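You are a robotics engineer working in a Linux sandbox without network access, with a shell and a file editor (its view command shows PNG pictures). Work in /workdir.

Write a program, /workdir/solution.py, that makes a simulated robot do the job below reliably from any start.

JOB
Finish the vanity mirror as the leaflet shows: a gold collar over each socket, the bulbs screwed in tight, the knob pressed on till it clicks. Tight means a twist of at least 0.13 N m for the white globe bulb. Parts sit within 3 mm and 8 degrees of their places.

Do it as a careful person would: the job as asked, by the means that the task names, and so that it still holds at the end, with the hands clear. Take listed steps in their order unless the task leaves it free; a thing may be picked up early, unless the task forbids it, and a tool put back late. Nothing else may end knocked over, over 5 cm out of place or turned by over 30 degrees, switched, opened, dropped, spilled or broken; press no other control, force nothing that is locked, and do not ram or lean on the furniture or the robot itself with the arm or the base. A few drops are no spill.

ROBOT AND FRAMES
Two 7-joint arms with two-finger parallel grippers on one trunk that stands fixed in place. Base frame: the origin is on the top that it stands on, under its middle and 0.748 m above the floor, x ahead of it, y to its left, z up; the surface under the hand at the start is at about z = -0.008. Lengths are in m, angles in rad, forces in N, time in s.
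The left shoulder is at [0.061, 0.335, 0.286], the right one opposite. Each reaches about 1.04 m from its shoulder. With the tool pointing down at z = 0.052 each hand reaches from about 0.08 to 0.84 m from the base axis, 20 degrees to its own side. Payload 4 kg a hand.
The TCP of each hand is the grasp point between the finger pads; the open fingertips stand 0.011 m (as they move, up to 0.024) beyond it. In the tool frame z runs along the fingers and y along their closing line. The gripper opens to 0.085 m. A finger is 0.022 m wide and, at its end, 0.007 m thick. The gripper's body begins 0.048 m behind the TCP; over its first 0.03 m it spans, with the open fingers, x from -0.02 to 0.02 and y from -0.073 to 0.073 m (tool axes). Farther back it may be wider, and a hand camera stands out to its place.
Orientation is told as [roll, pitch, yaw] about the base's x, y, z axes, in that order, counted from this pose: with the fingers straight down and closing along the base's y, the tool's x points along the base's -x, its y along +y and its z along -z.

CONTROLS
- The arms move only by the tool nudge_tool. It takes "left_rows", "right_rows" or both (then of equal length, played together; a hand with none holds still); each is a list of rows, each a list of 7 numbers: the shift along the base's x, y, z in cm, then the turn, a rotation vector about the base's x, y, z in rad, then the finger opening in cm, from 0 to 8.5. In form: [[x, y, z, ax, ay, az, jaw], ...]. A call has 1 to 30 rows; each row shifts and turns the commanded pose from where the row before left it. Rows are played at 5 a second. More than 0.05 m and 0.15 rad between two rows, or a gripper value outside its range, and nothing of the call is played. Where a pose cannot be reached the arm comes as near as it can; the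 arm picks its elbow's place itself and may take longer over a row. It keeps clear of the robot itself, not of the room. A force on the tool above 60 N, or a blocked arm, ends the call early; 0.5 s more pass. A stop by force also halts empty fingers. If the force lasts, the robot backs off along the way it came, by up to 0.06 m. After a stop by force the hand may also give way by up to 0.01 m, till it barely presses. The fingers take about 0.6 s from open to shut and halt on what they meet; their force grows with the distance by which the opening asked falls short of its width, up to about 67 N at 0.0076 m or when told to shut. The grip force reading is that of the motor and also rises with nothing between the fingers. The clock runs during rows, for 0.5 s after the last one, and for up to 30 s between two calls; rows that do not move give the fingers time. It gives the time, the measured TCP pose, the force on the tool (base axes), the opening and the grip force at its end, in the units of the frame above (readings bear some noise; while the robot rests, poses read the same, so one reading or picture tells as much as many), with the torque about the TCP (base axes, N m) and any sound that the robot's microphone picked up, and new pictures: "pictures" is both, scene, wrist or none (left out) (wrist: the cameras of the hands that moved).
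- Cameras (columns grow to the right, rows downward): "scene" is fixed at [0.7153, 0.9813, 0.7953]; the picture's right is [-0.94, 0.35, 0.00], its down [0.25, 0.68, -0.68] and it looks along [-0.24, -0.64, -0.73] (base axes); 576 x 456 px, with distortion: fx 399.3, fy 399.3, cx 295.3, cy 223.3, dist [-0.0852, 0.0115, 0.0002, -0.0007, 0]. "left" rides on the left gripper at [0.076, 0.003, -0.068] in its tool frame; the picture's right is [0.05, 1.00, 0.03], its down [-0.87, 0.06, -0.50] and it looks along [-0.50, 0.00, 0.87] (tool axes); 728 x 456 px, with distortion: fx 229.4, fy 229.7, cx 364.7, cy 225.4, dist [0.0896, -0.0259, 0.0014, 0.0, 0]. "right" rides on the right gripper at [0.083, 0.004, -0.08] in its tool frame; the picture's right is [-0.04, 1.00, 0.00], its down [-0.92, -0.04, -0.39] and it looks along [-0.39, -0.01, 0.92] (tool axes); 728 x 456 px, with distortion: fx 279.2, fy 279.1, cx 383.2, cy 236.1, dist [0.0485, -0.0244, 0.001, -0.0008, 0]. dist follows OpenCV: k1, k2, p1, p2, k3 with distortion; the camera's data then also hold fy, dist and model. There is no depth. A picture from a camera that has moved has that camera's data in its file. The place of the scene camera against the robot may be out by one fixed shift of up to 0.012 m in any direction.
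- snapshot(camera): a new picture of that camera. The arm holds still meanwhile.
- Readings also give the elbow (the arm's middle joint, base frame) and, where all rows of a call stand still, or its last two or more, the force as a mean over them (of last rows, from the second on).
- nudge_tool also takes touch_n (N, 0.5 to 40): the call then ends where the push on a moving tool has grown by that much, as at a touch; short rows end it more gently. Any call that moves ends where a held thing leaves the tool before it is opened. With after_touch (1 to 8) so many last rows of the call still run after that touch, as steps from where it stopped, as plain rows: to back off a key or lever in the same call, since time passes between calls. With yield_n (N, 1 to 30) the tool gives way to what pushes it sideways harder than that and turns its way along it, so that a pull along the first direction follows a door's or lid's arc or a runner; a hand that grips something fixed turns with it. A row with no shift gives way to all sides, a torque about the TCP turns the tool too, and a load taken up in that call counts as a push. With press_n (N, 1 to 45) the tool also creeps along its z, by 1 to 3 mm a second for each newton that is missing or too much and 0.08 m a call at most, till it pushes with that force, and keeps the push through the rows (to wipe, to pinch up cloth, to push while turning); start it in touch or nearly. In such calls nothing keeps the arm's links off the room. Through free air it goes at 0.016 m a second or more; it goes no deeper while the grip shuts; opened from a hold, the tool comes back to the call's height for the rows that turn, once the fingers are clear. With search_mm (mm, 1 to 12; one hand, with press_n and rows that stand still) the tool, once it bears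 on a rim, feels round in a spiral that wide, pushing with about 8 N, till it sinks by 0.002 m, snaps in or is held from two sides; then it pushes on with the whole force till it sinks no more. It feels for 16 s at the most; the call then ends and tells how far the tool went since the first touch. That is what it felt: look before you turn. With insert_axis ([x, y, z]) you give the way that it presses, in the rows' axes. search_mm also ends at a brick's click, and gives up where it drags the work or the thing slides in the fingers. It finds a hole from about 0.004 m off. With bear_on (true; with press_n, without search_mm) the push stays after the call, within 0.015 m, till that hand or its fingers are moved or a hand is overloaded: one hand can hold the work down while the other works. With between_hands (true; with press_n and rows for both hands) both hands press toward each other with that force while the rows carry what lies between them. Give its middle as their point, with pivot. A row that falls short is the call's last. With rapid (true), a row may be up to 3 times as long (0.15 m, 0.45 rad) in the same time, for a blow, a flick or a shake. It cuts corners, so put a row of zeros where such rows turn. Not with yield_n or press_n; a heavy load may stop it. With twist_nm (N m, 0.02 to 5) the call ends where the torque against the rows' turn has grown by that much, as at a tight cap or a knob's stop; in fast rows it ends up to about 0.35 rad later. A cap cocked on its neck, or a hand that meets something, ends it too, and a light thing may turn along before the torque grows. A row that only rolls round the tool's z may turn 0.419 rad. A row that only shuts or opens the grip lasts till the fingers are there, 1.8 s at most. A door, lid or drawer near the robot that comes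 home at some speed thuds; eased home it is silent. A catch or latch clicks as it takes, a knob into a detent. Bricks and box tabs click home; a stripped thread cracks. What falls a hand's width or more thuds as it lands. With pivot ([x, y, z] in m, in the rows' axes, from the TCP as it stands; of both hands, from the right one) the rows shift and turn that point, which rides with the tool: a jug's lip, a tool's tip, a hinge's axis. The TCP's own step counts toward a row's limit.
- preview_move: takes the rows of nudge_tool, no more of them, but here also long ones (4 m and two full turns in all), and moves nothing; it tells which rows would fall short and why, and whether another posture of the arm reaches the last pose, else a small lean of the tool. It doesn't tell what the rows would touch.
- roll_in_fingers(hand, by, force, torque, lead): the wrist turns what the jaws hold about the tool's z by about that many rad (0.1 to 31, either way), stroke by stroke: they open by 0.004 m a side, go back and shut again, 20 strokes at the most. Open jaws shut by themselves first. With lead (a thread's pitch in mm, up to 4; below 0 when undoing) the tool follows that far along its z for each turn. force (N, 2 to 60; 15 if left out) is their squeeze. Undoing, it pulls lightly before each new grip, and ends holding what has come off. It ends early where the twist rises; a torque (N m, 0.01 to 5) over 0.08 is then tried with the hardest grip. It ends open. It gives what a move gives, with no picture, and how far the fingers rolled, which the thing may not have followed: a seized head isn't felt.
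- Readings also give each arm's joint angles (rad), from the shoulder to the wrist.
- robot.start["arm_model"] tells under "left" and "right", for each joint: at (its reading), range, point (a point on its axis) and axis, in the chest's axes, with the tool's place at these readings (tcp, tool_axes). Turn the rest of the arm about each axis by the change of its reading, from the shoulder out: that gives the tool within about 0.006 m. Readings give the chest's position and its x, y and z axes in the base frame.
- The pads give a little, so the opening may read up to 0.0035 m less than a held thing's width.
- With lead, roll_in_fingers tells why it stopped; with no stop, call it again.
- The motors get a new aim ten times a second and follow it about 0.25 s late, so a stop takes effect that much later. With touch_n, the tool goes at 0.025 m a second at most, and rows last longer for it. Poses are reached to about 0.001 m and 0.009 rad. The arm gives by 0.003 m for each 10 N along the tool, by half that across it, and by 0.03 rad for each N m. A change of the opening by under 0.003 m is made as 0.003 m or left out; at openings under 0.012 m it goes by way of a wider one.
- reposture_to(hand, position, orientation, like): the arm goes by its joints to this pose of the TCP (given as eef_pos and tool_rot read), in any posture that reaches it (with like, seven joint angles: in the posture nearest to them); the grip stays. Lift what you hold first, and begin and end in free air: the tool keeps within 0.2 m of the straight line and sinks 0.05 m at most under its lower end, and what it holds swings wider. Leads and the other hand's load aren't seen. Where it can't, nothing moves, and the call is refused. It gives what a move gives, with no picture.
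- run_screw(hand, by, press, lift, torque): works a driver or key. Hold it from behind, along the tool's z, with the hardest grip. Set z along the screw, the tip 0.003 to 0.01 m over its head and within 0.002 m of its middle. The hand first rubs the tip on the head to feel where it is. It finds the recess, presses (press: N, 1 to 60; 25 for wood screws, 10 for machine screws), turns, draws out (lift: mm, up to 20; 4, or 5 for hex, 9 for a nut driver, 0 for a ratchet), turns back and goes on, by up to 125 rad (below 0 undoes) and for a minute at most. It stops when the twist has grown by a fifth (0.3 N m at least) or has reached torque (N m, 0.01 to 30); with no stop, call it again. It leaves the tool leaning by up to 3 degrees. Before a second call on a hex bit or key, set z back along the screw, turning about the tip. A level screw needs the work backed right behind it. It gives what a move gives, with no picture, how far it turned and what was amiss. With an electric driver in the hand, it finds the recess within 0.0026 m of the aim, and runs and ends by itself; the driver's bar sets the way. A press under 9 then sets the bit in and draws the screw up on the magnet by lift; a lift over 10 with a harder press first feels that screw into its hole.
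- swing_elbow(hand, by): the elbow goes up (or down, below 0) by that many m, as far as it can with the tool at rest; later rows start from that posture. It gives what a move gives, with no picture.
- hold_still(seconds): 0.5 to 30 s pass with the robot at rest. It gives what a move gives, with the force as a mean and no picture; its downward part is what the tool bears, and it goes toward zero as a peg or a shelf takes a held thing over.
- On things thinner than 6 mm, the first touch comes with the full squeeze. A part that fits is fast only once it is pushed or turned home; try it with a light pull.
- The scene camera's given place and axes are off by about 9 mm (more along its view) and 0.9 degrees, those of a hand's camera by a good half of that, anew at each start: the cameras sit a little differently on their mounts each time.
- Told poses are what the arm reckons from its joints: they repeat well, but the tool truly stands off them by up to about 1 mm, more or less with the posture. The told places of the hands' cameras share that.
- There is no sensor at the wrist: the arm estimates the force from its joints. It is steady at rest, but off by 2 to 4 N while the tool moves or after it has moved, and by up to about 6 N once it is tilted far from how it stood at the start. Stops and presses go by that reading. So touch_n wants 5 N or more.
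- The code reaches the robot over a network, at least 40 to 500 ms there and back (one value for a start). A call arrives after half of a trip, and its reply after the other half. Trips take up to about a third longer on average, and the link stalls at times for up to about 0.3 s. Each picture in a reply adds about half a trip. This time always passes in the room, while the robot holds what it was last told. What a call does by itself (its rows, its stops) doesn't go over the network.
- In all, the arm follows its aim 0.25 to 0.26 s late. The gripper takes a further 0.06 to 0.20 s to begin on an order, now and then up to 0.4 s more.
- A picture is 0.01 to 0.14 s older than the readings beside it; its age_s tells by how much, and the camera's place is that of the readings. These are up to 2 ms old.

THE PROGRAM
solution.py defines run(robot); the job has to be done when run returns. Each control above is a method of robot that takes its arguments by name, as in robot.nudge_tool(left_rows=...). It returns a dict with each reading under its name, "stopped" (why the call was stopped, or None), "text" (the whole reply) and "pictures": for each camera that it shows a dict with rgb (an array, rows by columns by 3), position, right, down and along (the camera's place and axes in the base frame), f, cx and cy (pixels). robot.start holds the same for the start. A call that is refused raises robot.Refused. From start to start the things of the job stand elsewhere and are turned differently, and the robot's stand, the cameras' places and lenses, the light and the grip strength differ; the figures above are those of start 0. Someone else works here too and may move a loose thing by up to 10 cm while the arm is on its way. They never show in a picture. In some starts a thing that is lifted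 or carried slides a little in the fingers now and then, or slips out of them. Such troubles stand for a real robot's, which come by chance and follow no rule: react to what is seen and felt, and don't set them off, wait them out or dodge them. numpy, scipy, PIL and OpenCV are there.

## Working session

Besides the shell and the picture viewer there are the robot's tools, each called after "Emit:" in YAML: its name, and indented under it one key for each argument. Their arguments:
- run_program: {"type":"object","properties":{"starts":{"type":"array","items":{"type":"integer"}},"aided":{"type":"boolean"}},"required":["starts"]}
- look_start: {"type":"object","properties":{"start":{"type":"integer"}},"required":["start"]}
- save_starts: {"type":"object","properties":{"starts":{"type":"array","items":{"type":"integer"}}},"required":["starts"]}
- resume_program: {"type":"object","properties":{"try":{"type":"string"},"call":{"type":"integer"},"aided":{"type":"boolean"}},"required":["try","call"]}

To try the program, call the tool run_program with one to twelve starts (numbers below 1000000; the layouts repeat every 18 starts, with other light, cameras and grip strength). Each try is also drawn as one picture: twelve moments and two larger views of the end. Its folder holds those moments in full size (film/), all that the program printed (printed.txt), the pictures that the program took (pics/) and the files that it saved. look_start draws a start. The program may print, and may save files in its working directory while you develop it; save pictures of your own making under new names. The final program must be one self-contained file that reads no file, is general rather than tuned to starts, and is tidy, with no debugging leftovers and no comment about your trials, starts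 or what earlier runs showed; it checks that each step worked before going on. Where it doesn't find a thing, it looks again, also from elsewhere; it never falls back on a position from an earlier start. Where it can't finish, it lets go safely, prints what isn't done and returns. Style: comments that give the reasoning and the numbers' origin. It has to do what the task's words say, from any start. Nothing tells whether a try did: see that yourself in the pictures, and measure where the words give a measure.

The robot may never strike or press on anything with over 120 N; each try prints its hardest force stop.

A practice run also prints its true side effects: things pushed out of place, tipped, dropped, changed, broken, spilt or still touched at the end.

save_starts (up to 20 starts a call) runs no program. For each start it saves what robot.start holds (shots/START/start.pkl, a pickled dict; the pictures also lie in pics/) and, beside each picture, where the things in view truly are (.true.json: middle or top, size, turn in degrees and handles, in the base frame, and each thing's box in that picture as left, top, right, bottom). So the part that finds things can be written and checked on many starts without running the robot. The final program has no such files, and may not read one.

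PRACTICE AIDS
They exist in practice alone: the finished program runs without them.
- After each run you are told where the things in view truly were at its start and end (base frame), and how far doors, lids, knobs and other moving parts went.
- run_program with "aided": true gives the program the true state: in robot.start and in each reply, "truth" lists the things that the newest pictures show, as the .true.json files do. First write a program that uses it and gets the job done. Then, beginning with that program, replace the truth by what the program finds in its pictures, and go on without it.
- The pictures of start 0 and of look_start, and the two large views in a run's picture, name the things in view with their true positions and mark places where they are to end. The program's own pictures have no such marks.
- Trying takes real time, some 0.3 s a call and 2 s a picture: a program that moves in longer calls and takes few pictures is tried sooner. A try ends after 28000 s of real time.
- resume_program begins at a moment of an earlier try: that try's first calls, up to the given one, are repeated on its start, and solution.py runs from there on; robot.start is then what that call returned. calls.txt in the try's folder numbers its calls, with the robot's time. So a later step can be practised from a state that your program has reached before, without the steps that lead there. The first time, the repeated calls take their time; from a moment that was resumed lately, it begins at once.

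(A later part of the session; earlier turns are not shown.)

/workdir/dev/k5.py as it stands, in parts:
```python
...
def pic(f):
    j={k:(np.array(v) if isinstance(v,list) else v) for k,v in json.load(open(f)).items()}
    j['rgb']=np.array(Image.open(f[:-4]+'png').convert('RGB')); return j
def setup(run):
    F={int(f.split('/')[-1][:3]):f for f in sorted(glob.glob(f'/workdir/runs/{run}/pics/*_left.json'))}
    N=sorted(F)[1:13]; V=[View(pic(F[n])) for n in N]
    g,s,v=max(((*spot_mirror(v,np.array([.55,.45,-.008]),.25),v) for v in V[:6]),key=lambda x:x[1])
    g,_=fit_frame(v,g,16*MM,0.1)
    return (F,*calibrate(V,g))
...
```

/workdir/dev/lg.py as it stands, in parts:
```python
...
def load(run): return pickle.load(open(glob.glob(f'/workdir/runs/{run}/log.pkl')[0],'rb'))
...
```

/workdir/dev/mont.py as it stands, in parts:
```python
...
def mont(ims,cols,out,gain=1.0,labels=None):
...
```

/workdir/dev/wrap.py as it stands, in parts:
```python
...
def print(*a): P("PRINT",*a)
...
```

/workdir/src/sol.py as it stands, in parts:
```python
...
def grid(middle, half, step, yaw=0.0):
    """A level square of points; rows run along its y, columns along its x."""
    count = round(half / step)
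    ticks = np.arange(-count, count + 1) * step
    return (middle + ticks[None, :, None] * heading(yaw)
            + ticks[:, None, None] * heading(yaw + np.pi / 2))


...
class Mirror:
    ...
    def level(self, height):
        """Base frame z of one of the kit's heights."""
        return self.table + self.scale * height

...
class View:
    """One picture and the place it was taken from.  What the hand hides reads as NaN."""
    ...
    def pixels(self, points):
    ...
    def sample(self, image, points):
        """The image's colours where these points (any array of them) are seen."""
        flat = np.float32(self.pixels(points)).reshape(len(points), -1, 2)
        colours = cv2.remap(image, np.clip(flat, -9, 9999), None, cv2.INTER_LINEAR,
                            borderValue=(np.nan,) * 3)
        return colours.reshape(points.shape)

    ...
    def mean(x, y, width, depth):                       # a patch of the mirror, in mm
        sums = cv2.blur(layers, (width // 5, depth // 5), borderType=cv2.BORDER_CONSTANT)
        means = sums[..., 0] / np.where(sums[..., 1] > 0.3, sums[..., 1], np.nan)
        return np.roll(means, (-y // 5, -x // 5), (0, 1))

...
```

Emit:
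run_program:
  starts: [210,211,212,213,214,215,216,217,218,219,220,221]

```text
start 210: the program ran to its end; ended at 1161 s after 513 calls; force stops 0; side effects: none; picture: runs/029_start210/film.png
truly, at the start (base frame, m): pink vanity mirror middle [0.457, 0.527, 0.018], turned -124.0 degrees; gold bulb collar middle [0.641, 0.694, 0.008], turned -39.0 degrees; gold bulb collar middle [0.693, 0.649, 0.008], turned -67.0 degrees; gold bulb collar middle [0.75, 0.629, 0.008], turned -129.0 degrees; gold bulb collar middle [0.591, 0.662, 0.008], turned 127.0 degrees; gold bulb collar middle [0.65, 0.626, 0.008], turned 109.0 degrees; gold bulb collar middle [0.718, 0.567, 0.008], turned 44.0 degrees; white globe bulb middle [0.305, 0.375, 0.031], turned -7.0 degrees; white globe bulb middle [0.371, 0.338, 0.031], turned -89.0 degrees; white globe bulb middle [0.437, 0.301, 0.031], turned 42.0 degrees; white globe bulb middle [0.274, 0.321, 0.031], turned 173.0 degrees; white globe bulb middle [0.34, 0.284, 0.031], turned 104.0 degrees; white globe bulb middle [0.406, 0.247, 0.031], turned 33.0 degrees; black dimmer knob middle [0.553, 0.748, 0.008], turned 69.0 degrees; grey bulb tray middle [0.356, 0.311, 0.007], turned -119.0 degrees; purple pyjama t-shirt middle [0.253, 0.07, 0.026], its own corners (two of the hem, then the upper outer ends) [[0.282, -0.038, 0.002], [0.149, 0.047, 0.002], [0.199, 0.041, 0.015], [0.331, 0.043, 0.001]], the middle of its top edge [0.209, 0.134, 0.002], 21% lying open
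truly, at the end (base frame, m): pink vanity mirror middle [0.461, 0.527, 0.018], turned -123.0 degrees; gold bulb collar middle [0.409, 0.445, 0.03], turned -9.0 degrees; gold bulb collar middle [0.477, 0.402, 0.03], turned -26.0 degrees; gold bulb collar middle [0.341, 0.489, 0.03], turned -148.0 degrees; gold bulb collar middle [0.445, 0.651, 0.03], turned 3.0 degrees; gold bulb collar middle [0.581, 0.564, 0.03], turned 95.0 degrees; gold bulb collar middle [0.513, 0.608, 0.03], turned 61.0 degrees; white globe bulb middle [0.581, 0.564, 0.054], turned -102.0 degrees; white globe bulb middle [0.513, 0.608, 0.054], turned -8.0 degrees; white globe bulb middle [0.445, 0.651, 0.054], turned 123.0 degrees; white globe bulb middle [0.409, 0.445, 0.054], turned 163.0 degrees; white globe bulb middle [0.476, 0.402, 0.054], turned -122.0 degrees; white globe bulb middle [0.341, 0.489, 0.054], turned -82.0 degrees; black dimmer knob middle [0.387, 0.574, 0.033], turned -100.0 degrees; grey bulb tray middle [0.356, 0.311, 0.007], turned -119.0 degrees; vanity mirror leaflet middle [0.692, 0.251, 0.14], turned -129.0 degrees

start 211: the program ran to its end; ended at 1409 s after 545 calls; force stops 0; side effects: none; picture: runs/029_start211/film.png
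truly, at the start (base frame, m): pink vanity mirror middle [0.527, 0.448, 0.019], turned -125.0 degrees; gold bulb collar middle [0.641, 0.678, 0.009], turned 108.0 degrees; gold bulb collar middle [0.694, 0.631, 0.009], turned 172.0 degrees; gold bulb collar middle [0.741, 0.627, 0.009], turned 14.0 degrees; gold bulb collar middle [0.562, 0.658, 0.009], turned -126.0 degrees; gold bulb collar middle [0.643, 0.608, 0.009], turned 89.0 degrees; gold bulb collar middle [0.676, 0.564, 0.009], turned -88.0 degrees; white globe bulb middle [0.287, 0.39, 0.032], turned -166.0 degrees; white globe bulb middle [0.347, 0.341, 0.032], turned -92.0 degrees; white globe bulb middle [0.407, 0.291, 0.032], turned -11.0 degrees; white globe bulb middle [0.246, 0.341, 0.032], turned 136.0 degrees; white globe bulb middle [0.306, 0.291, 0.032], turned 51.0 degrees; white globe bulb middle [0.366, 0.242, 0.032], turned 96.0 degrees; black dimmer knob middle [0.564, 0.7, 0.009], turned -93.0 degrees; purple pyjama t-shirt middle [0.274, 0.068, 0.026], its own corners (two of the hem, then the upper outer ends) [[0.305, -0.039, 0.002], [0.169, 0.042, 0.002], [0.22, 0.038, 0.015], [0.352, 0.044, 0.001]], the middle of its top edge [0.227, 0.131, 0.002], 22% lying open; blue collar tray middle [0.636, 0.649, 0.003], turned -125.0 degrees
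truly, at the end (base frame, m): pink vanity mirror middle [0.533, 0.451, 0.019], turned -125.0 degrees; gold bulb collar middle [0.475, 0.37, 0.032], turned 137.0 degrees; gold bulb collar middle [0.59, 0.532, 0.032], turned 97.0 degrees; gold bulb collar middle [0.658, 0.485, 0.032], turned 130.0 degrees; gold bulb collar middle [0.409, 0.418, 0.032], turned 178.0 degrees; gold bulb collar middle [0.542, 0.323, 0.032], turned 132.0 degrees; gold bulb collar middle [0.522, 0.58, 0.032], turned 145.0 degrees; white globe bulb middle [0.59, 0.532, 0.056], turned 172.0 degrees; white globe bulb middle [0.408, 0.418, 0.056], turned 125.0 degrees; white globe bulb middle [0.523, 0.58, 0.056], turned -38.0 degrees; white globe bulb middle [0.543, 0.322, 0.056], turned -96.0 degrees; white globe bulb middle [0.475, 0.37, 0.056], turned -2.0 degrees; white globe bulb middle [0.658, 0.484, 0.056], turned -67.0 degrees; black dimmer knob middle [0.46, 0.503, 0.034], turned 144.0 degrees; vanity mirror leaflet middle [0.762, 0.263, 0.136], turned -124.0 degrees; grey bulb tray middle [0.327, 0.316, 0.007], turned -130.0 degrees

start 212: the program ran to its end; ended at 1144 s after 490 calls; force stops 0; side effects: none; picture: runs/029_start212/film.png
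truly, at the start (base frame, m): pink vanity mirror middle [0.558, 0.442, 0.014], turned -131.0 degrees; gold bulb collar middle [0.614, 0.712, 0.004], turned -83.0 degrees; gold bulb collar middle [0.675, 0.652, 0.004], turned -13.0 degrees; gold bulb collar middle [0.732, 0.61, 0.004], turned -10.0 degrees; gold bulb collar middle [0.592, 0.63, 0.004], turned 150.0 degrees; gold bulb collar middle [0.656, 0.58, 0.004], turned -118.0 degrees; gold bulb collar middle [0.716, 0.558, 0.004], turned 131.0 degrees; white globe bulb middle [0.359, 0.324, 0.027], turned -178.0 degrees; white globe bulb middle [0.423, 0.282, 0.027], turned 84.0 degrees; white globe bulb middle [0.486, 0.239, 0.027], turned 37.0 degrees; white globe bulb middle [0.324, 0.272, 0.027], turned -46.0 degrees; white globe bulb middle [0.387, 0.229, 0.027], turned -112.0 degrees; white globe bulb middle [0.451, 0.186, 0.027], turned -90.0 degrees; black dimmer knob middle [0.544, 0.721, 0.004], turned 58.0 degrees; purple pyjama t-shirt middle [0.256, 0.069, 0.022], its own corners (two of the hem, then the upper outer ends) [[0.284, -0.038, -0.002], [0.151, 0.047, -0.002], [0.202, 0.041, 0.011], [0.333, 0.042, -0.003]], the middle of its top edge [0.212, 0.134, -0.002], 21% lying open; white laundry basket middle [0.244, 0.056, 0.022], turned -42.0 degrees
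truly, at the end (base frame, m): pink vanity mirror middle [0.566, 0.444, 0.014], turned -131.0 degrees; gold bulb collar middle [0.563, 0.317, 0.027], turned -47.0 degrees; gold bulb collar middle [0.691, 0.463, 0.027], turned -54.0 degrees; gold bulb collar middle [0.63, 0.518, 0.027], turned -160.0 degrees; gold bulb collar middle [0.44, 0.424, 0.027], turned 115.0 degrees; gold bulb collar middle [0.57, 0.571, 0.027], turned 106.0 degrees; gold bulb collar middle [0.502, 0.371, 0.027], turned -144.0 degrees; white globe bulb middle [0.691, 0.463, 0.051], turned -127.0 degrees; white globe bulb middle [0.63, 0.517, 0.051], turned -46.0 degrees; white globe bulb middle [0.569, 0.571, 0.051], turned -93.0 degrees; white globe bulb middle [0.441, 0.424, 0.051], turned -5.0 degrees; white globe bulb middle [0.502, 0.371, 0.051], turned 28.0 degrees; white globe bulb middle [0.563, 0.317, 0.051], turned -159.0 degrees; black dimmer knob middle [0.5, 0.502, 0.029], turned -118.0 degrees; vanity mirror leaflet middle [0.752, 0.264, 0.13], turned -136.0 degrees; grey bulb tray middle [0.405, 0.255, 0.003], turned -124.0 degrees

start 213: the program ran to its end; ended at 1269 s after 545 calls; force stops 0; side effects: none; picture: runs/029_start213/film.png
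truly, at the start (base frame, m): pink vanity mirror middle [0.53, 0.463, 0.018], turned -131.0 degrees; gold bulb collar middle [0.587, 0.738, 0.007], turned 148.0 degrees; gold bulb collar middle [0.641, 0.708, 0.007], turned 110.0 degrees; gold bulb collar middle [0.683, 0.663, 0.007], turned -63.0 degrees; gold bulb collar middle [0.549, 0.687, 0.007], turned 77.0 degrees; gold bulb collar middle [0.607, 0.647, 0.007], turned 179.0 degrees; gold bulb collar middle [0.634, 0.601, 0.007], turned 152.0 degrees; white globe bulb middle [0.3, 0.403, 0.032], turned -5.0 degrees; white globe bulb middle [0.354, 0.343, 0.032], turned -177.0 degrees; white globe bulb middle [0.409, 0.283, 0.032], turned -57.0 degrees; white globe bulb middle [0.251, 0.359, 0.032], turned 48.0 degrees; white globe bulb middle [0.305, 0.299, 0.032], turned 146.0 degrees; white globe bulb middle [0.359, 0.238, 0.032], turned 170.0 degrees; black dimmer knob middle [0.518, 0.749, 0.008], turned -66.0 degrees; grey bulb tray middle [0.33, 0.321, 0.006], turned -138.0 degrees; purple pyjama t-shirt middle [0.264, 0.088, 0.025], its own corners (two of the hem, then the upper outer ends) [[0.296, -0.019, 0.001], [0.16, 0.062, 0.001], [0.211, 0.057, 0.014], [0.342, 0.063, 0.0]], the middle of its top edge [0.218, 0.151, 0.001], 22% lying open
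truly, at the end (base frame, m): pink vanity mirror middle [0.527, 0.461, 0.018], turned -132.0 degrees; gold bulb collar middle [0.459, 0.385, 0.032], turned 177.0 degrees; gold bulb collar middle [0.66, 0.48, 0.032], turned -132.0 degrees; gold bulb collar middle [0.522, 0.327, 0.032], turned -18.0 degrees; gold bulb collar middle [0.395, 0.443, 0.032], turned 46.0 degrees; gold bulb collar middle [0.596, 0.538, 0.032], turned 93.0 degrees; gold bulb collar middle [0.532, 0.595, 0.032], turned 21.0 degrees; white globe bulb middle [0.395, 0.442, 0.057], turned -158.0 degrees; white globe bulb middle [0.66, 0.48, 0.057], turned 30.0 degrees; white globe bulb middle [0.533, 0.595, 0.057], turned -45.0 degrees; white globe bulb middle [0.522, 0.327, 0.057], turned 166.0 degrees; white globe bulb middle [0.458, 0.385, 0.057], turned 103.0 degrees; white globe bulb middle [0.597, 0.538, 0.057], turned -127.0 degrees; black dimmer knob middle [0.458, 0.524, 0.034], turned 173.0 degrees; vanity mirror leaflet middle [0.74, 0.265, 0.125], turned -125.0 degrees; grey bulb tray middle [0.33, 0.321, 0.006], turned -138.0 degrees
Setback: the collar is not where it was seen.
Setback: the collar had to be drawn out of a corner first.

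start 214: the program ran to its end; ended at 1204 s after 496 calls; force stops 0; side effects: none; picture: runs/029_start214/film.png
truly, at the start (base frame, m): pink vanity mirror middle [0.552, 0.439, 0.014], turned -136.0 degrees; gold bulb collar middle [0.662, 0.711, 0.004], turned 159.0 degrees; gold bulb collar middle [0.703, 0.652, 0.004], turned -43.0 degrees; gold bulb collar middle [0.743, 0.626, 0.004], turned -177.0 degrees; gold bulb collar middle [0.607, 0.642, 0.004], turned 132.0 degrees; gold bulb collar middle [0.65, 0.609, 0.004], turned 100.0 degrees; gold bulb collar middle [0.716, 0.561, 0.004], turned -109.0 degrees; white globe bulb middle [0.366, 0.359, 0.027], turned 80.0 degrees; white globe bulb middle [0.417, 0.302, 0.027], turned 147.0 degrees; white globe bulb middle [0.467, 0.246, 0.027], turned -37.0 degrees; white globe bulb middle [0.32, 0.317, 0.027], turned -136.0 degrees; white globe bulb middle [0.37, 0.261, 0.027], turned 35.0 degrees; white globe bulb middle [0.421, 0.205, 0.027], turned -64.0 degrees; black dimmer knob middle [0.585, 0.688, 0.005], turned 79.0 degrees; purple pyjama t-shirt middle [0.288, 0.064, 0.022], its own corners (two of the hem, then the upper outer ends) [[0.317, -0.044, -0.002], [0.183, 0.04, -0.002], [0.234, 0.034, 0.011], [0.366, 0.037, -0.002]], the middle of its top edge [0.243, 0.128, -0.002], 22% lying open; white laundry basket middle [0.276, 0.049, 0.023], turned -41.0 degrees
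truly, at the end (base frame, m): pink vanity mirror middle [0.553, 0.439, 0.014], turned -136.0 degrees; gold bulb collar middle [0.484, 0.373, 0.027], turned 154.0 degrees; gold bulb collar middle [0.539, 0.314, 0.027], turned -16.0 degrees; gold bulb collar middle [0.568, 0.564, 0.027], turned 94.0 degrees; gold bulb collar middle [0.623, 0.505, 0.027], turned -52.0 degrees; gold bulb collar middle [0.679, 0.448, 0.027], turned 86.0 degrees; gold bulb collar middle [0.428, 0.431, 0.027], turned 11.0 degrees; white globe bulb middle [0.484, 0.372, 0.05], turned -16.0 degrees; white globe bulb middle [0.623, 0.506, 0.05], turned 136.0 degrees; white globe bulb middle [0.567, 0.564, 0.05], turned -117.0 degrees; white globe bulb middle [0.539, 0.314, 0.05], turned -80.0 degrees; white globe bulb middle [0.428, 0.43, 0.05], turned -172.0 degrees; white globe bulb middle [0.679, 0.448, 0.05], turned 91.0 degrees; black dimmer knob middle [0.493, 0.502, 0.029], turned -35.0 degrees; vanity mirror leaflet middle [0.731, 0.208, 0.125], turned -143.0 degrees; grey bulb tray middle [0.392, 0.283, 0.003], turned -138.0 degrees

start 215: the program ran to its end; ended at 1270 s after 534 calls; force stops 0; side effects: none; picture: runs/029_start215/film.png
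truly, at the start (base frame, m): pink vanity mirror middle [0.535, 0.457, 0.013], turned -126.0 degrees; gold bulb collar middle [0.659, 0.676, 0.002], turned -35.0 degrees; gold bulb collar middle [0.708, 0.637, 0.002], turned 68.0 degrees; gold bulb collar middle [0.757, 0.592, 0.002], turned -9.0 degrees; gold bulb collar middle [0.616, 0.614, 0.002], turned -107.0 degrees; gold bulb collar middle [0.684, 0.591, 0.002], turned 72.0 degrees; gold bulb collar middle [0.743, 0.548, 0.002], turned -167.0 degrees; white globe bulb middle [0.334, 0.379, 0.025], turned 41.0 degrees; white globe bulb middle [0.397, 0.338, 0.025], turned -52.0 degrees; white globe bulb middle [0.46, 0.298, 0.025], turned 138.0 degrees; white globe bulb middle [0.301, 0.327, 0.025], turned 37.0 degrees; white globe bulb middle [0.364, 0.286, 0.025], turned -165.0 degrees; white globe bulb middle [0.427, 0.246, 0.025], turned -61.0 degrees; black dimmer knob middle [0.6, 0.696, 0.003], turned -20.0 degrees; blue collar tray middle [0.686, 0.618, -0.003], turned -126.0 degrees; grey bulb tray middle [0.38, 0.312, 0.001], turned -123.0 degrees
truly, at the end (base frame, m): pink vanity mirror middle [0.543, 0.458, 0.013], turned -126.0 degrees; gold bulb collar middle [0.422, 0.427, 0.025], turned 71.0 degrees; gold bulb collar middle [0.663, 0.489, 0.025], turned 19.0 degrees; gold bulb collar middle [0.552, 0.334, 0.025], turned 37.0 degrees; gold bulb collar middle [0.598, 0.536, 0.025], turned -106.0 degrees; gold bulb collar middle [0.534, 0.582, 0.025], turned -133.0 degrees; gold bulb collar middle [0.487, 0.38, 0.025], turned -147.0 degrees; white globe bulb middle [0.534, 0.582, 0.048], turned 136.0 degrees; white globe bulb middle [0.663, 0.489, 0.048], turned -133.0 degrees; white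 globe bulb middle [0.598, 0.535, 0.048], turned -128.0 degrees; white globe bulb middle [0.551, 0.334, 0.048], turned -164.0 degrees; white globe bulb middle [0.487, 0.38, 0.048], turned -161.0 degrees; white globe bulb middle [0.422, 0.427, 0.048], turned -157.0 degrees; black dimmer knob middle [0.473, 0.508, 0.027], turned 56.0 degrees; grey bulb tray middle [0.38, 0.312, 0.001], turned -123.0 degrees; vanity mirror leaflet middle [0.813, 0.354, 0.123], turned -138.0 degrees
Setback: the knob is not where it was seen.

start 216: the program ran to its end; ended at 1110 s after 455 calls; force stops 0; side effects: none; picture: runs/029_start216/film.png
truly, at the start (base frame, m): pink vanity mirror middle [0.544, 0.443, 0.015], turned -136.0 degrees; gold bulb collar middle [0.658, 0.675, 0.004], turned -64.0 degrees; gold bulb collar middle [0.724, 0.599, 0.004], turned 96.0 degrees; gold bulb collar middle [0.757, 0.564, 0.004], turned -8.0 degrees; gold bulb collar middle [0.642, 0.622, 0.004], turned 139.0 degrees; gold bulb collar middle [0.675, 0.584, 0.004], turned 72.0 degrees; gold bulb collar middle [0.716, 0.529, 0.004], turned -154.0 degrees; white globe bulb middle [0.316, 0.368, 0.028], turned 157.0 degrees; white globe bulb middle [0.362, 0.304, 0.028], turned 79.0 degrees; white globe bulb middle [0.409, 0.241, 0.028], turned 38.0 degrees; white globe bulb middle [0.264, 0.329, 0.028], turned -88.0 degrees; white globe bulb middle [0.31, 0.266, 0.028], turned 144.0 degrees; white globe bulb middle [0.356, 0.202, 0.028], turned -105.0 degrees; black dimmer knob middle [0.601, 0.666, 0.004], turned 90.0 degrees; purple pyjama t-shirt middle [0.259, 0.057, 0.022], its own corners (two of the hem, then the upper outer ends) [[0.28, -0.053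, -0.002], [0.153, 0.042, -0.002], [0.203, 0.032, 0.011], [0.334, 0.024, -0.003]], the middle of its top edge [0.219, 0.124, -0.002], 21% lying open; white laundry basket middle [0.246, 0.044, 0.023], turned -46.0 degrees
truly, at the end (base frame, m): pink vanity mirror middle [0.547, 0.443, 0.015], turned -137.0 degrees; gold bulb collar middle [0.562, 0.573, 0.028], turned 126.0 degrees; gold bulb collar middle [0.532, 0.314, 0.028], turned 136.0 degrees; gold bulb collar middle [0.62, 0.512, 0.028], turned -128.0 degrees; gold bulb collar middle [0.474, 0.375, 0.028], turned 179.0 degrees; gold bulb collar middle [0.417, 0.435, 0.028], turned 77.0 degrees; gold bulb collar middle [0.677, 0.451, 0.028], turned -174.0 degrees; white globe bulb middle [0.474, 0.374, 0.052], turned -103.0 degrees; white globe bulb middle [0.619, 0.512, 0.052], turned -146.0 degrees; white globe bulb middle [0.562, 0.573, 0.052], turned -151.0 degrees; white globe bulb middle [0.532, 0.314, 0.052], turned -172.0 degrees; white globe bulb middle [0.417, 0.435, 0.052], turned 135.0 degrees; white globe bulb middle [0.677, 0.452, 0.052], turned -114.0 degrees; black dimmer knob middle [0.485, 0.509, 0.03], turned -30.0 degrees; vanity mirror leaflet middle [0.719, 0.17, 0.126], turned -132.0 degrees; grey bulb tray middle [0.336, 0.285, 0.003], turned -144.0 degrees

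start 217: the program ran to its end; ended at 1064 s after 462 calls; force stops 0; side effects: none; picture: runs/029_start217/film.png
truly, at the start (base frame, m): pink vanity mirror middle [0.489, 0.549, 0.012], turned -126.0 degrees; gold bulb collar middle [0.641, 0.771, 0.002], turned -60.0 degrees; gold bulb collar middle [0.677, 0.735, 0.002], turned 104.0 degrees; gold bulb collar middle [0.737, 0.692, 0.002], turned 67.0 degrees; gold bulb collar middle [0.593, 0.725, 0.002], turned -76.0 degrees; gold bulb collar middle [0.651, 0.675, 0.002], turned -55.0 degrees; gold bulb collar middle [0.69, 0.64, 0.002], turned 38.0 degrees; white globe bulb middle [0.272, 0.451, 0.026], turned 69.0 degrees; white globe bulb middle [0.338, 0.411, 0.026], turned 28.0 degrees; white globe bulb middle [0.405, 0.372, 0.026], turned -41.0 degrees; white globe bulb middle [0.239, 0.396, 0.026], turned 85.0 degrees; white globe bulb middle [0.306, 0.356, 0.026], turned -154.0 degrees; white globe bulb middle [0.373, 0.317, 0.026], turned 40.0 degrees; black dimmer knob middle [0.582, 0.786, 0.002], turned 102.0 degrees; blue collar tray middle [0.65, 0.737, -0.004], turned -131.0 degrees; grey bulb tray middle [0.322, 0.384, 0.001], turned -121.0 degrees
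truly, at the end (base frame, m): pink vanity mirror middle [0.494, 0.551, 0.012], turned -126.0 degrees; gold bulb collar middle [0.37, 0.519, 0.025], turned -114.0 degrees; gold bulb collar middle [0.552, 0.63, 0.025], turned -5.0 degrees; gold bulb collar middle [0.485, 0.678, 0.025], turned -77.0 degrees; gold bulb collar middle [0.436, 0.471, 0.025], turned -70.0 degrees; gold bulb collar middle [0.619, 0.583, 0.025], turned 76.0 degrees; gold bulb collar middle [0.503, 0.423, 0.025], turned 79.0 degrees; white globe bulb middle [0.619, 0.583, 0.049], turned 157.0 degrees; white globe bulb middle [0.552, 0.631, 0.049], turned -70.0 degrees; white globe bulb middle [0.485, 0.679, 0.049], turned -134.0 degrees; white globe bulb middle [0.503, 0.422, 0.049], turned 66.0 degrees; white globe bulb middle [0.37, 0.519, 0.049], turned -82.0 degrees; white globe bulb middle [0.436, 0.47, 0.049], turned -143.0 degrees; black dimmer knob middle [0.422, 0.603, 0.028], turned -17.0 degrees; grey bulb tray middle [0.322, 0.384, 0.001], turned -121.0 degrees; vanity mirror leaflet middle [0.816, 0.368, 0.126], turned -131.0 degrees

start 218: the program ran to its end; ended at 1196 s after 497 calls; force stops 0; side effects: none; picture: runs/029_start218/film.png
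truly, at the start (base frame, m): pink vanity mirror middle [0.538, 0.468, 0.022], turned -133.0 degrees; gold bulb collar middle [0.595, 0.751, 0.011], turned 81.0 degrees; gold bulb collar middle [0.659, 0.712, 0.011], turned -93.0 degrees; gold bulb collar middle [0.723, 0.647, 0.011], turned -41.0 degrees; gold bulb collar middle [0.556, 0.7, 0.011], turned 103.0 degrees; gold bulb collar middle [0.61, 0.646, 0.011], turned 122.0 degrees; gold bulb collar middle [0.685, 0.604, 0.011], turned 121.0 degrees; white globe bulb middle [0.28, 0.416, 0.036], turned 127.0 degrees; white globe bulb middle [0.342, 0.366, 0.036], turned -130.0 degrees; white globe bulb middle [0.405, 0.315, 0.036], turned 28.0 degrees; white globe bulb middle [0.238, 0.365, 0.036], turned -40.0 degrees; white globe bulb middle [0.301, 0.314, 0.036], turned -128.0 degrees; white globe bulb middle [0.363, 0.263, 0.036], turned -49.0 degrees; black dimmer knob middle [0.527, 0.753, 0.011], turned -62.0 degrees; purple pyjama t-shirt middle [0.272, 0.079, 0.029], its own corners (two of the hem, then the upper outer ends) [[0.306, -0.027, 0.005], [0.168, 0.05, 0.005], [0.219, 0.047, 0.018], [0.35, 0.057, 0.004]], the middle of its top edge [0.223, 0.141, 0.004], 22% lying open; white laundry basket middle [0.26, 0.064, 0.029], turned -38.0 degrees
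truly, at the end (base frame, m): pink vanity mirror middle [0.545, 0.469, 0.022], turned -133.0 degrees; gold bulb collar middle [0.678, 0.486, 0.035], turned -159.0 degrees; gold bulb collar middle [0.615, 0.544, 0.035], turned 92.0 degrees; gold bulb collar middle [0.412, 0.453, 0.035], turned -172.0 degrees; gold bulb collar middle [0.553, 0.603, 0.035], turned -52.0 degrees; gold bulb collar middle [0.538, 0.336, 0.035], turned 146.0 degrees; gold bulb collar middle [0.474, 0.395, 0.035], turned 119.0 degrees; white globe bulb middle [0.412, 0.453, 0.061], turned 105.0 degrees; white globe bulb middle [0.616, 0.544, 0.061], turned 13.0 degrees; white globe bulb middle [0.553, 0.603, 0.061], turned 171.0 degrees; white globe bulb middle [0.537, 0.335, 0.061], turned -121.0 degrees; white globe bulb middle [0.475, 0.394, 0.061], turned -33.0 degrees; white globe bulb middle [0.678, 0.485, 0.061], turned -64.0 degrees; black dimmer knob middle [0.477, 0.533, 0.038], turned 133.0 degrees; vanity mirror leaflet middle [0.708, 0.271, 0.122], turned -127.0 degrees; grey bulb tray middle [0.321, 0.339, 0.01], turned -129.0 degrees

start 219: the program ran to its end; ended at 1043 s after 485 calls; force stops 0; side effects: none; picture: runs/029_start219/film.png
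truly, at the start (base frame, m): pink vanity mirror middle [0.573, 0.483, 0.015], turned -125.0 degrees; gold bulb collar middle [0.625, 0.763, 0.005], turned 13.0 degrees; gold bulb collar middle [0.676, 0.707, 0.005], turned -17.0 degrees; gold bulb collar middle [0.728, 0.701, 0.005], turned -167.0 degrees; gold bulb collar middle [0.587, 0.702, 0.005], turned -3.0 degrees; gold bulb collar middle [0.647, 0.665, 0.005], turned 74.0 degrees; gold bulb collar middle [0.708, 0.643, 0.005], turned -20.0 degrees; white globe bulb middle [0.39, 0.392, 0.028], turned -145.0 degrees; white globe bulb middle [0.44, 0.336, 0.028], turned -134.0 degrees; white globe bulb middle [0.49, 0.28, 0.028], turned -27.0 degrees; white globe bulb middle [0.344, 0.35, 0.028], turned 165.0 degrees; white globe bulb middle [0.394, 0.295, 0.028], turned -134.0 degrees; white globe bulb middle [0.444, 0.239, 0.028], turned -17.0 degrees; black dimmer knob middle [0.546, 0.734, 0.005], turned -157.0 degrees; purple pyjama t-shirt middle [0.309, 0.092, 0.024], its own corners (two of the hem, then the upper outer ends) [[0.344, -0.014, -0.001], [0.206, 0.064, 0.0], [0.257, 0.061, 0.013], [0.388, 0.07, -0.001]], the middle of its top edge [0.262, 0.155, -0.001], 21% lying open; white laundry basket middle [0.298, 0.078, 0.026], turned -39.0 degrees
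truly, at the end (base frame, m): pink vanity mirror middle [0.582, 0.487, 0.015], turned -124.0 degrees; gold bulb collar middle [0.636, 0.565, 0.027], turned -171.0 degrees; gold bulb collar middle [0.528, 0.409, 0.027], turned 23.0 degrees; gold bulb collar middle [0.57, 0.611, 0.027], turned 54.0 degrees; gold bulb collar middle [0.463, 0.454, 0.027], turned 117.0 degrees; gold bulb collar middle [0.701, 0.521, 0.027], turned 50.0 degrees; gold bulb collar middle [0.594, 0.364, 0.027], turned 29.0 degrees; white globe bulb middle [0.701, 0.521, 0.051], turned 9.0 degrees; white globe bulb middle [0.636, 0.566, 0.051], turned -161.0 degrees; white globe bulb middle [0.57, 0.611, 0.051], turned -123.0 degrees; white globe bulb middle [0.593, 0.363, 0.051], turned 179.0 degrees; white globe bulb middle [0.462, 0.453, 0.051], turned -10.0 degrees; white globe bulb middle [0.528, 0.408, 0.051], turned -153.0 degrees; black dimmer knob middle [0.511, 0.536, 0.03], turned 53.0 degrees; vanity mirror leaflet middle [0.777, 0.303, 0.13], turned -124.0 degrees; purple pyjama t-shirt middle [0.309, 0.092, 0.024], its own corners (two of the hem, then the upper outer ends) [[0.344, -0.014, -0.001], [0.206, 0.064, 0.0], [0.257, 0.061, 0.013], [0.388, 0.07, -0.001]], the middle of its top edge [0.262, 0.155, -0.001], 21% lying open

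start 220: the program ran to its end; ended at 1083 s after 490 calls; force stops 0; side effects: none; picture: runs/029_start220/film.png
truly, at the start (base frame, m): pink vanity mirror middle [0.494, 0.484, 0.015], turned -40.0 degrees; gold bulb collar middle [0.652, 0.704, 0.003], turned -40.0 degrees; gold bulb collar middle [0.667, 0.647, 0.003], turned 162.0 degrees; gold bulb collar middle [0.723, 0.619, 0.003], turned 82.0 degrees; gold bulb collar middle [0.569, 0.675, 0.003], turned 78.0 degrees; gold bulb collar middle [0.627, 0.609, 0.003], turned -53.0 degrees; gold bulb collar middle [0.696, 0.554, 0.003], turned -38.0 degrees; white globe bulb middle [0.348, 0.367, 0.029], turned 79.0 degrees; white globe bulb middle [0.407, 0.309, 0.029], turned 149.0 degrees; white globe bulb middle [0.467, 0.251, 0.029], turned 160.0 degrees; white globe bulb middle [0.3, 0.318, 0.029], turned 9.0 degrees; white globe bulb middle [0.359, 0.26, 0.029], turned -34.0 degrees; white globe bulb middle [0.419, 0.202, 0.029], turned 44.0 degrees; black dimmer knob middle [0.571, 0.727, 0.004], turned 14.0 degrees; purple pyjama t-shirt middle [0.268, 0.061, 0.021], its own corners (two of the hem, then the upper outer ends) [[0.3, -0.045, -0.003], [0.164, 0.035, -0.003], [0.215, 0.031, 0.01], [0.347, 0.037, -0.004]], the middle of its top edge [0.222, 0.125, -0.004], 22% lying open; white laundry basket middle [0.256, 0.047, 0.019], turned -40.0 degrees
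truly, at the end (base frame, m): pink vanity mirror middle [0.498, 0.487, 0.015], turned -40.0 degrees; gold bulb collar middle [0.522, 0.351, 0.029], turned 15.0 degrees; gold bulb collar middle [0.418, 0.555, 0.029], turned 74.0 degrees; gold bulb collar middle [0.36, 0.488, 0.029], turned 68.0 degrees; gold bulb collar middle [0.578, 0.418, 0.029], turned 163.0 degrees; gold bulb collar middle [0.474, 0.622, 0.029], turned -168.0 degrees; gold bulb collar middle [0.636, 0.485, 0.029], turned 51.0 degrees; white globe bulb middle [0.579, 0.418, 0.054], turned 36.0 degrees; white globe bulb middle [0.474, 0.622, 0.054], turned 57.0 degrees; white globe bulb middle [0.36, 0.487, 0.054], turned -177.0 degrees; white globe bulb middle [0.636, 0.486, 0.054], turned 137.0 degrees; white globe bulb middle [0.522, 0.351, 0.054], turned 70.0 degrees; white globe bulb middle [0.417, 0.555, 0.054], turned 142.0 degrees; black dimmer knob middle [0.437, 0.414, 0.031], turned 165.0 degrees; purple pyjama t-shirt middle [0.268, 0.061, 0.021], its own corners (two of the hem, then the upper outer ends) [[0.3, -0.045, -0.003], [0.164, 0.035, -0.003], [0.215, 0.031, 0.01], [0.347, 0.037, -0.004]], the middle of its top edge [0.222, 0.125, -0.004], 22% lying open; blue collar tray middle [0.637, 0.661, -0.002], turned -134.0 degrees
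Setback: the collar had to be drawn out of a corner first.
Setback: the knob is not where it was seen.

start 221: the program ran to its end; ended at 1118 s after 511 calls; force stops 0; side effects: none; picture: runs/029_start221/film.png
truly, at the start (base frame, m): pink vanity mirror middle [0.596, 0.449, 0.014], turned -136.0 degrees; gold bulb collar middle [0.696, 0.702, 0.003], turned -84.0 degrees; gold bulb collar middle [0.753, 0.663, 0.003], turned 134.0 degrees; gold bulb collar middle [0.804, 0.572, 0.003], turned 93.0 degrees; gold bulb collar middle [0.655, 0.668, 0.003], turned 42.0 degrees; gold bulb collar middle [0.728, 0.605, 0.003], turned 15.0 degrees; gold bulb collar middle [0.746, 0.547, 0.003], turned -142.0 degrees; white globe bulb middle [0.393, 0.377, 0.027], turned 37.0 degrees; white globe bulb middle [0.434, 0.31, 0.027], turned -168.0 degrees; white globe bulb middle [0.476, 0.243, 0.027], turned 117.0 degrees; white globe bulb middle [0.338, 0.342, 0.027], turned 150.0 degrees; white globe bulb middle [0.379, 0.276, 0.027], turned -23.0 degrees; white globe bulb middle [0.421, 0.209, 0.027], turned 32.0 degrees; black dimmer knob middle [0.636, 0.721, 0.003], turned -176.0 degrees; grey bulb tray middle [0.407, 0.293, 0.002], turned -148.0 degrees; purple pyjama t-shirt middle [0.3, 0.081, 0.021], its own corners (two of the hem, then the upper outer ends) [[0.323, -0.028, -0.003], [0.194, 0.064, -0.003], [0.244, 0.056, 0.01], [0.376, 0.05, -0.004]], the middle of its top edge [0.259, 0.148, -0.003], 21% lying open
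truly, at the end (base frame, m): pink vanity mirror middle [0.601, 0.452, 0.014], turned -136.0 degrees; gold bulb collar middle [0.587, 0.323, 0.027], turned -45.0 degrees; gold bulb collar middle [0.615, 0.582, 0.027], turned -8.0 degrees; gold bulb collar middle [0.73, 0.462, 0.027], turned -131.0 degrees; gold bulb collar middle [0.529, 0.383, 0.027], turned 47.0 degrees; gold bulb collar middle [0.672, 0.522, 0.027], turned -69.0 degrees; gold bulb collar middle [0.471, 0.443, 0.027], turned -177.0 degrees; white globe bulb middle [0.673, 0.522, 0.051], turned -74.0 degrees; white globe bulb middle [0.47, 0.443, 0.051], turned -99.0 degrees; white globe bulb middle [0.615, 0.582, 0.051], turned -70.0 degrees; white globe bulb middle [0.586, 0.323, 0.051], turned 83.0 degrees; white globe bulb middle [0.528, 0.383, 0.051], turned 120.0 degrees; white globe bulb middle [0.731, 0.462, 0.051], turned 65.0 degrees; black dimmer knob middle [0.538, 0.517, 0.029], turned 62.0 degrees; grey bulb tray middle [0.407, 0.292, 0.002], turned -149.0 degrees; vanity mirror leaflet middle [0.845, 0.276, 0.127], turned -134.0 degrees
```

```bash
cd /workdir/dev; cat > k9.py <<'E'
from k5 import *
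ims=[];lab=[]
for d in sorted(glob.glob('/workdir/runs/029*')):
    im=np.array(Image.open(sorted(glob.glob(d+'/film/*.png'))[-1]).convert('RGB'))[20:380,90:550]
    ims.append(np.clip(im*(225/np.percentile(im,98)),0,255).astype(np.uint8)); lab.append(d[-3:])
mont(ims,4,'/tmp/end.png',labels=lab)
ims=[];lab=[]
for s,c,which in ((213,(.60,.69),1),(215,(.64,.66),-1),(220,(.61,.69),-1)):
    F,m,mount=setup(f'029_start{s}'); N=sorted(F)[1:]
    hi=[n for n in N if json.load(open(F[n]))['position'][2]>0.33]; G=[]
    for n in hi:
        if not G or n-G[-1][-1]>5: G.append([])
        G[-1].append(n)
    G=[g for g in G if len(g)>=5]; print(s,[g[0] for g in G])
    P=np.float32(grid(np.array([*c,m.level(.012)]),.15,.0008)); mid=P[188,188]
    best=lambda g:max(g,key=lambda n:(lambda u:np.mean((u[...,1]>0)&(u[...,1]<270)&(u[...,0]>0)&(u[...,0]<728)))(View(pic(F[n]),mount).pixels(P[::20,::20])))
    for n in [best(G[0])]+[n for n in N if n<G[which][0]][-2:]+[best(G[which])]:
        v=View(pic(F[n]),mount); im=np.nan_to_num(v.sample(v.rgb,P))[::-1]
        ims.append(np.clip(im*(225/max(1,np.percentile(im,98))),0,255).astype(np.uint8)); lab.append(f'{s} call {n}')
mont(ims,4,'/tmp/mv.png',labels=lab)
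E
python3 -W ignore k9.py; cd ..; cmp solution.py runs/029_start221/solution.py && cmp solution.py src/sol.py && echo same; grep -l "Not done\|Gave up\|slipped" runs/02[89]*/printed.txt; grep -c "truth\|open(\|pickle" solution.py
```

```text
213 [3, 27, 49]
215 [3, 113]
220 [3, 33, 141]
same
0
```

View /tmp/end.png

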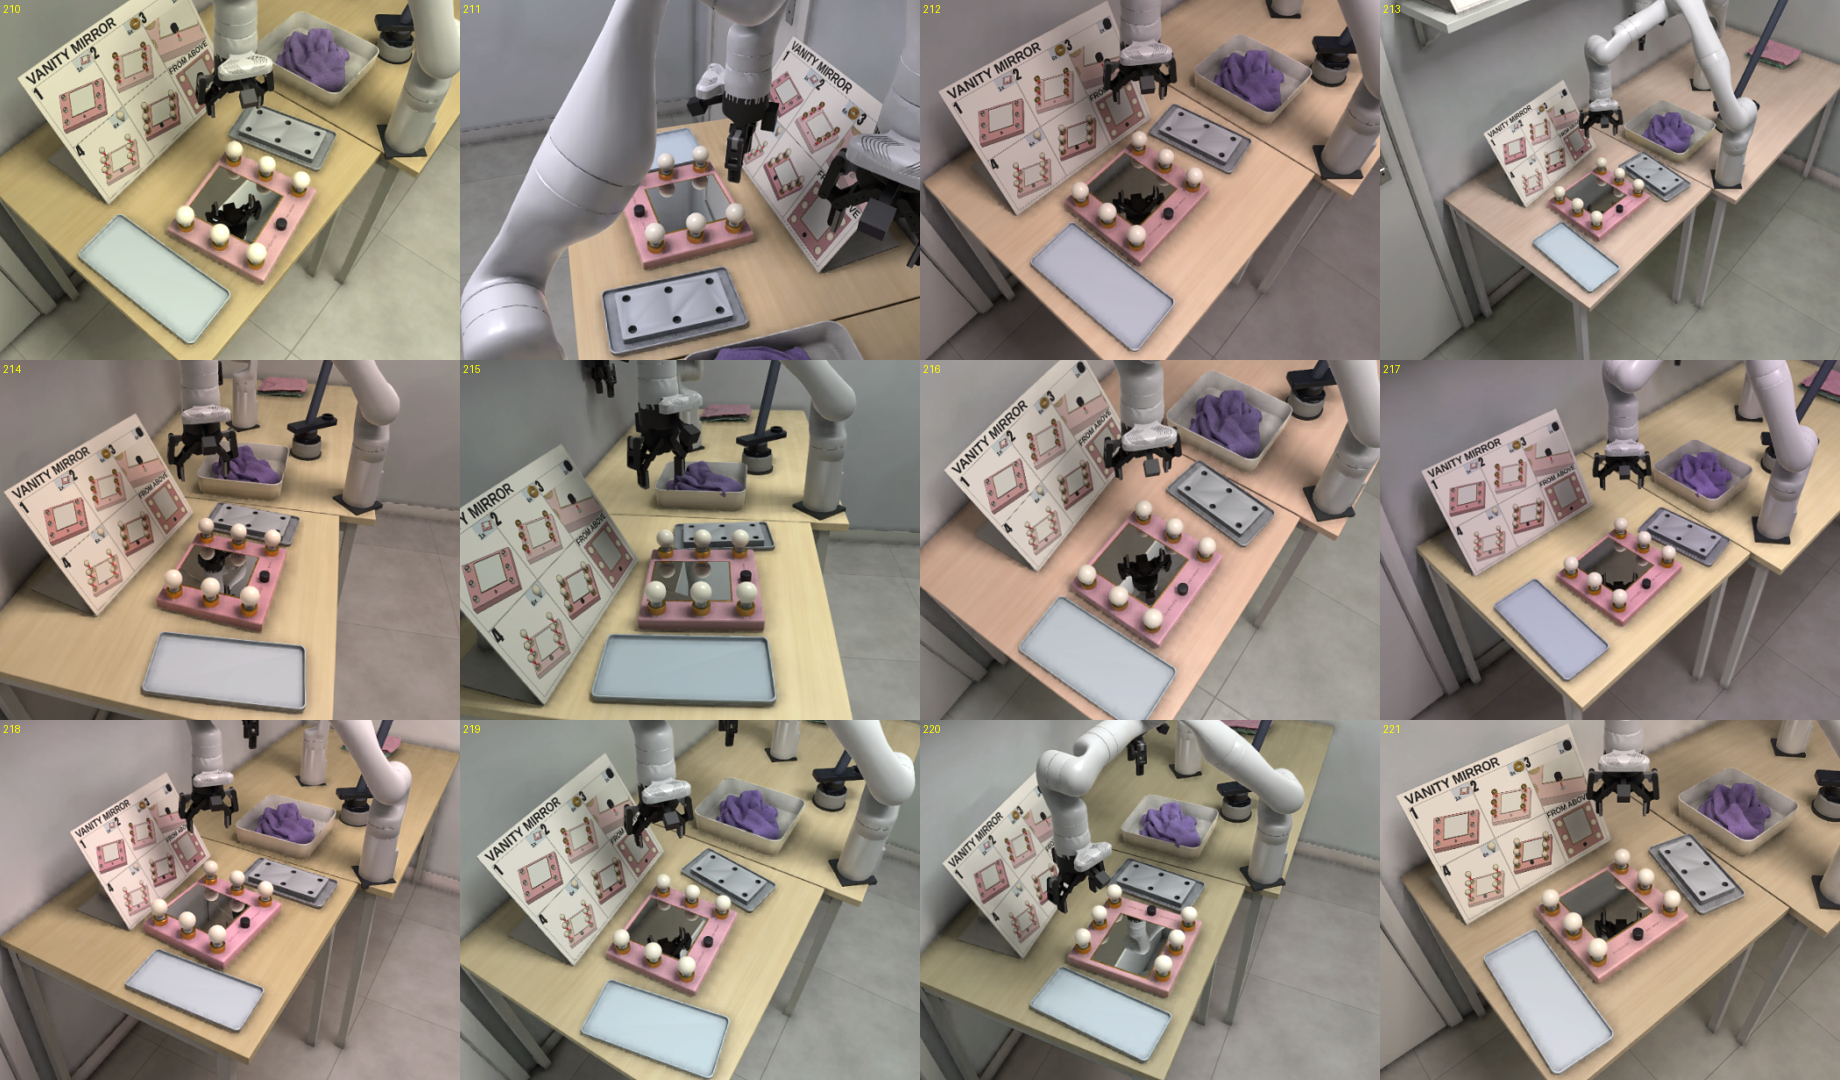

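View /tmp/mv.png

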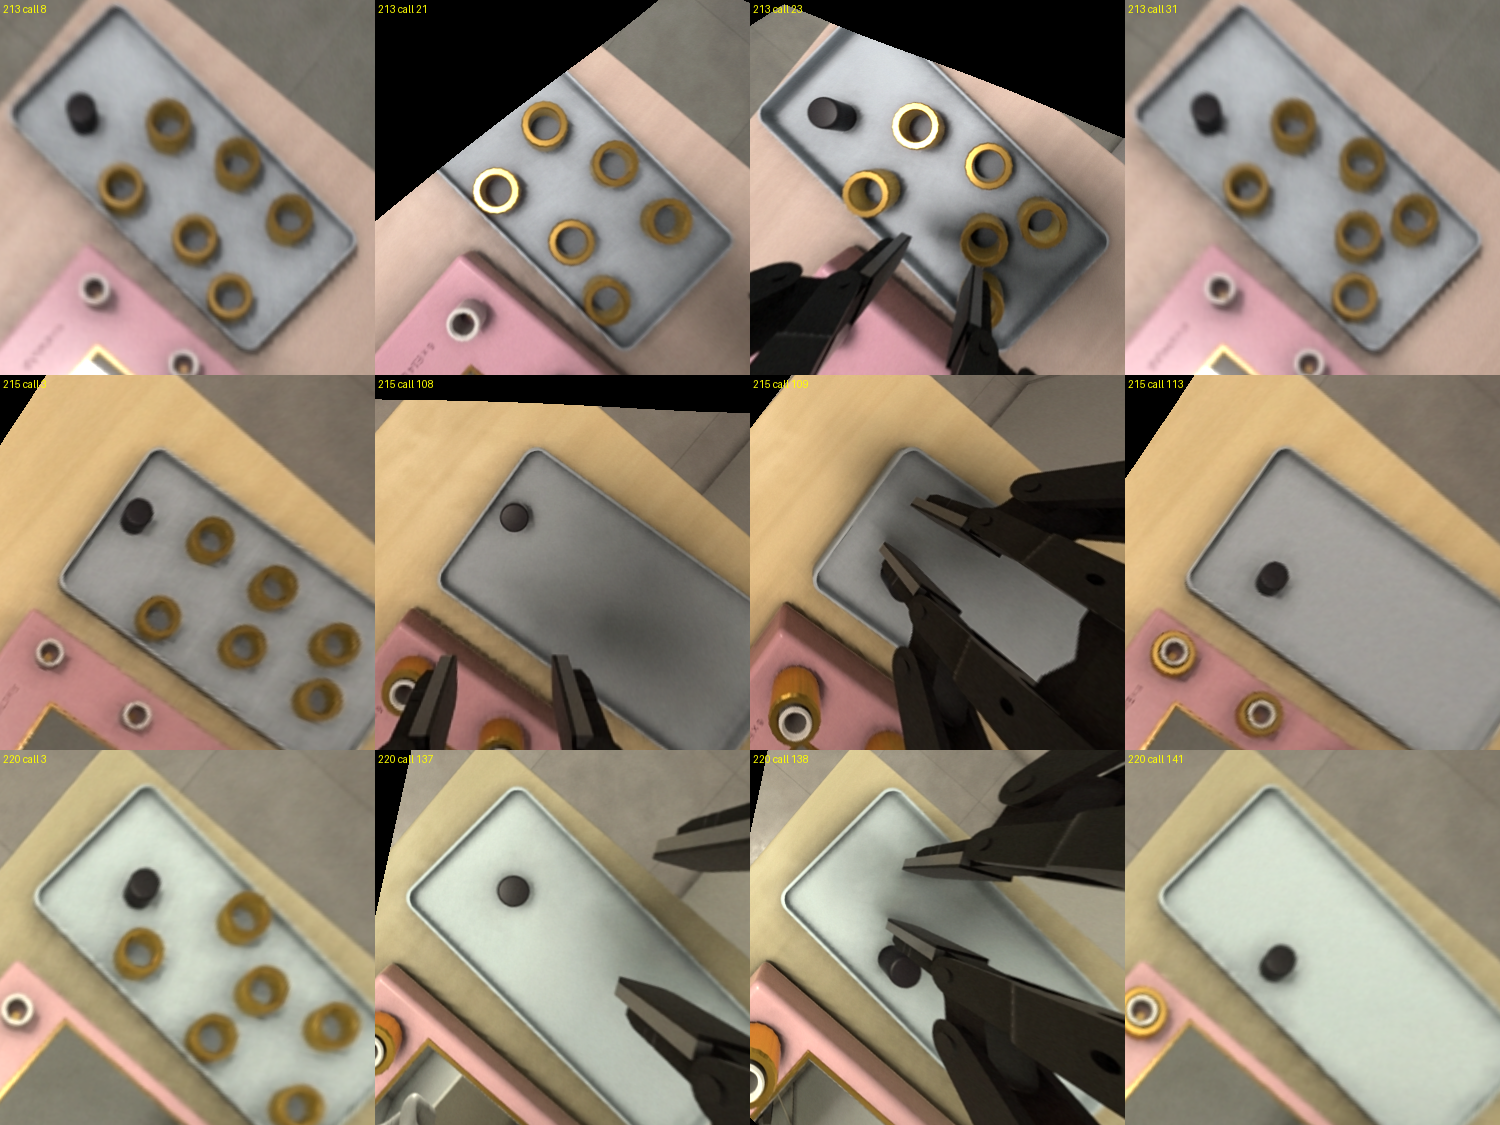

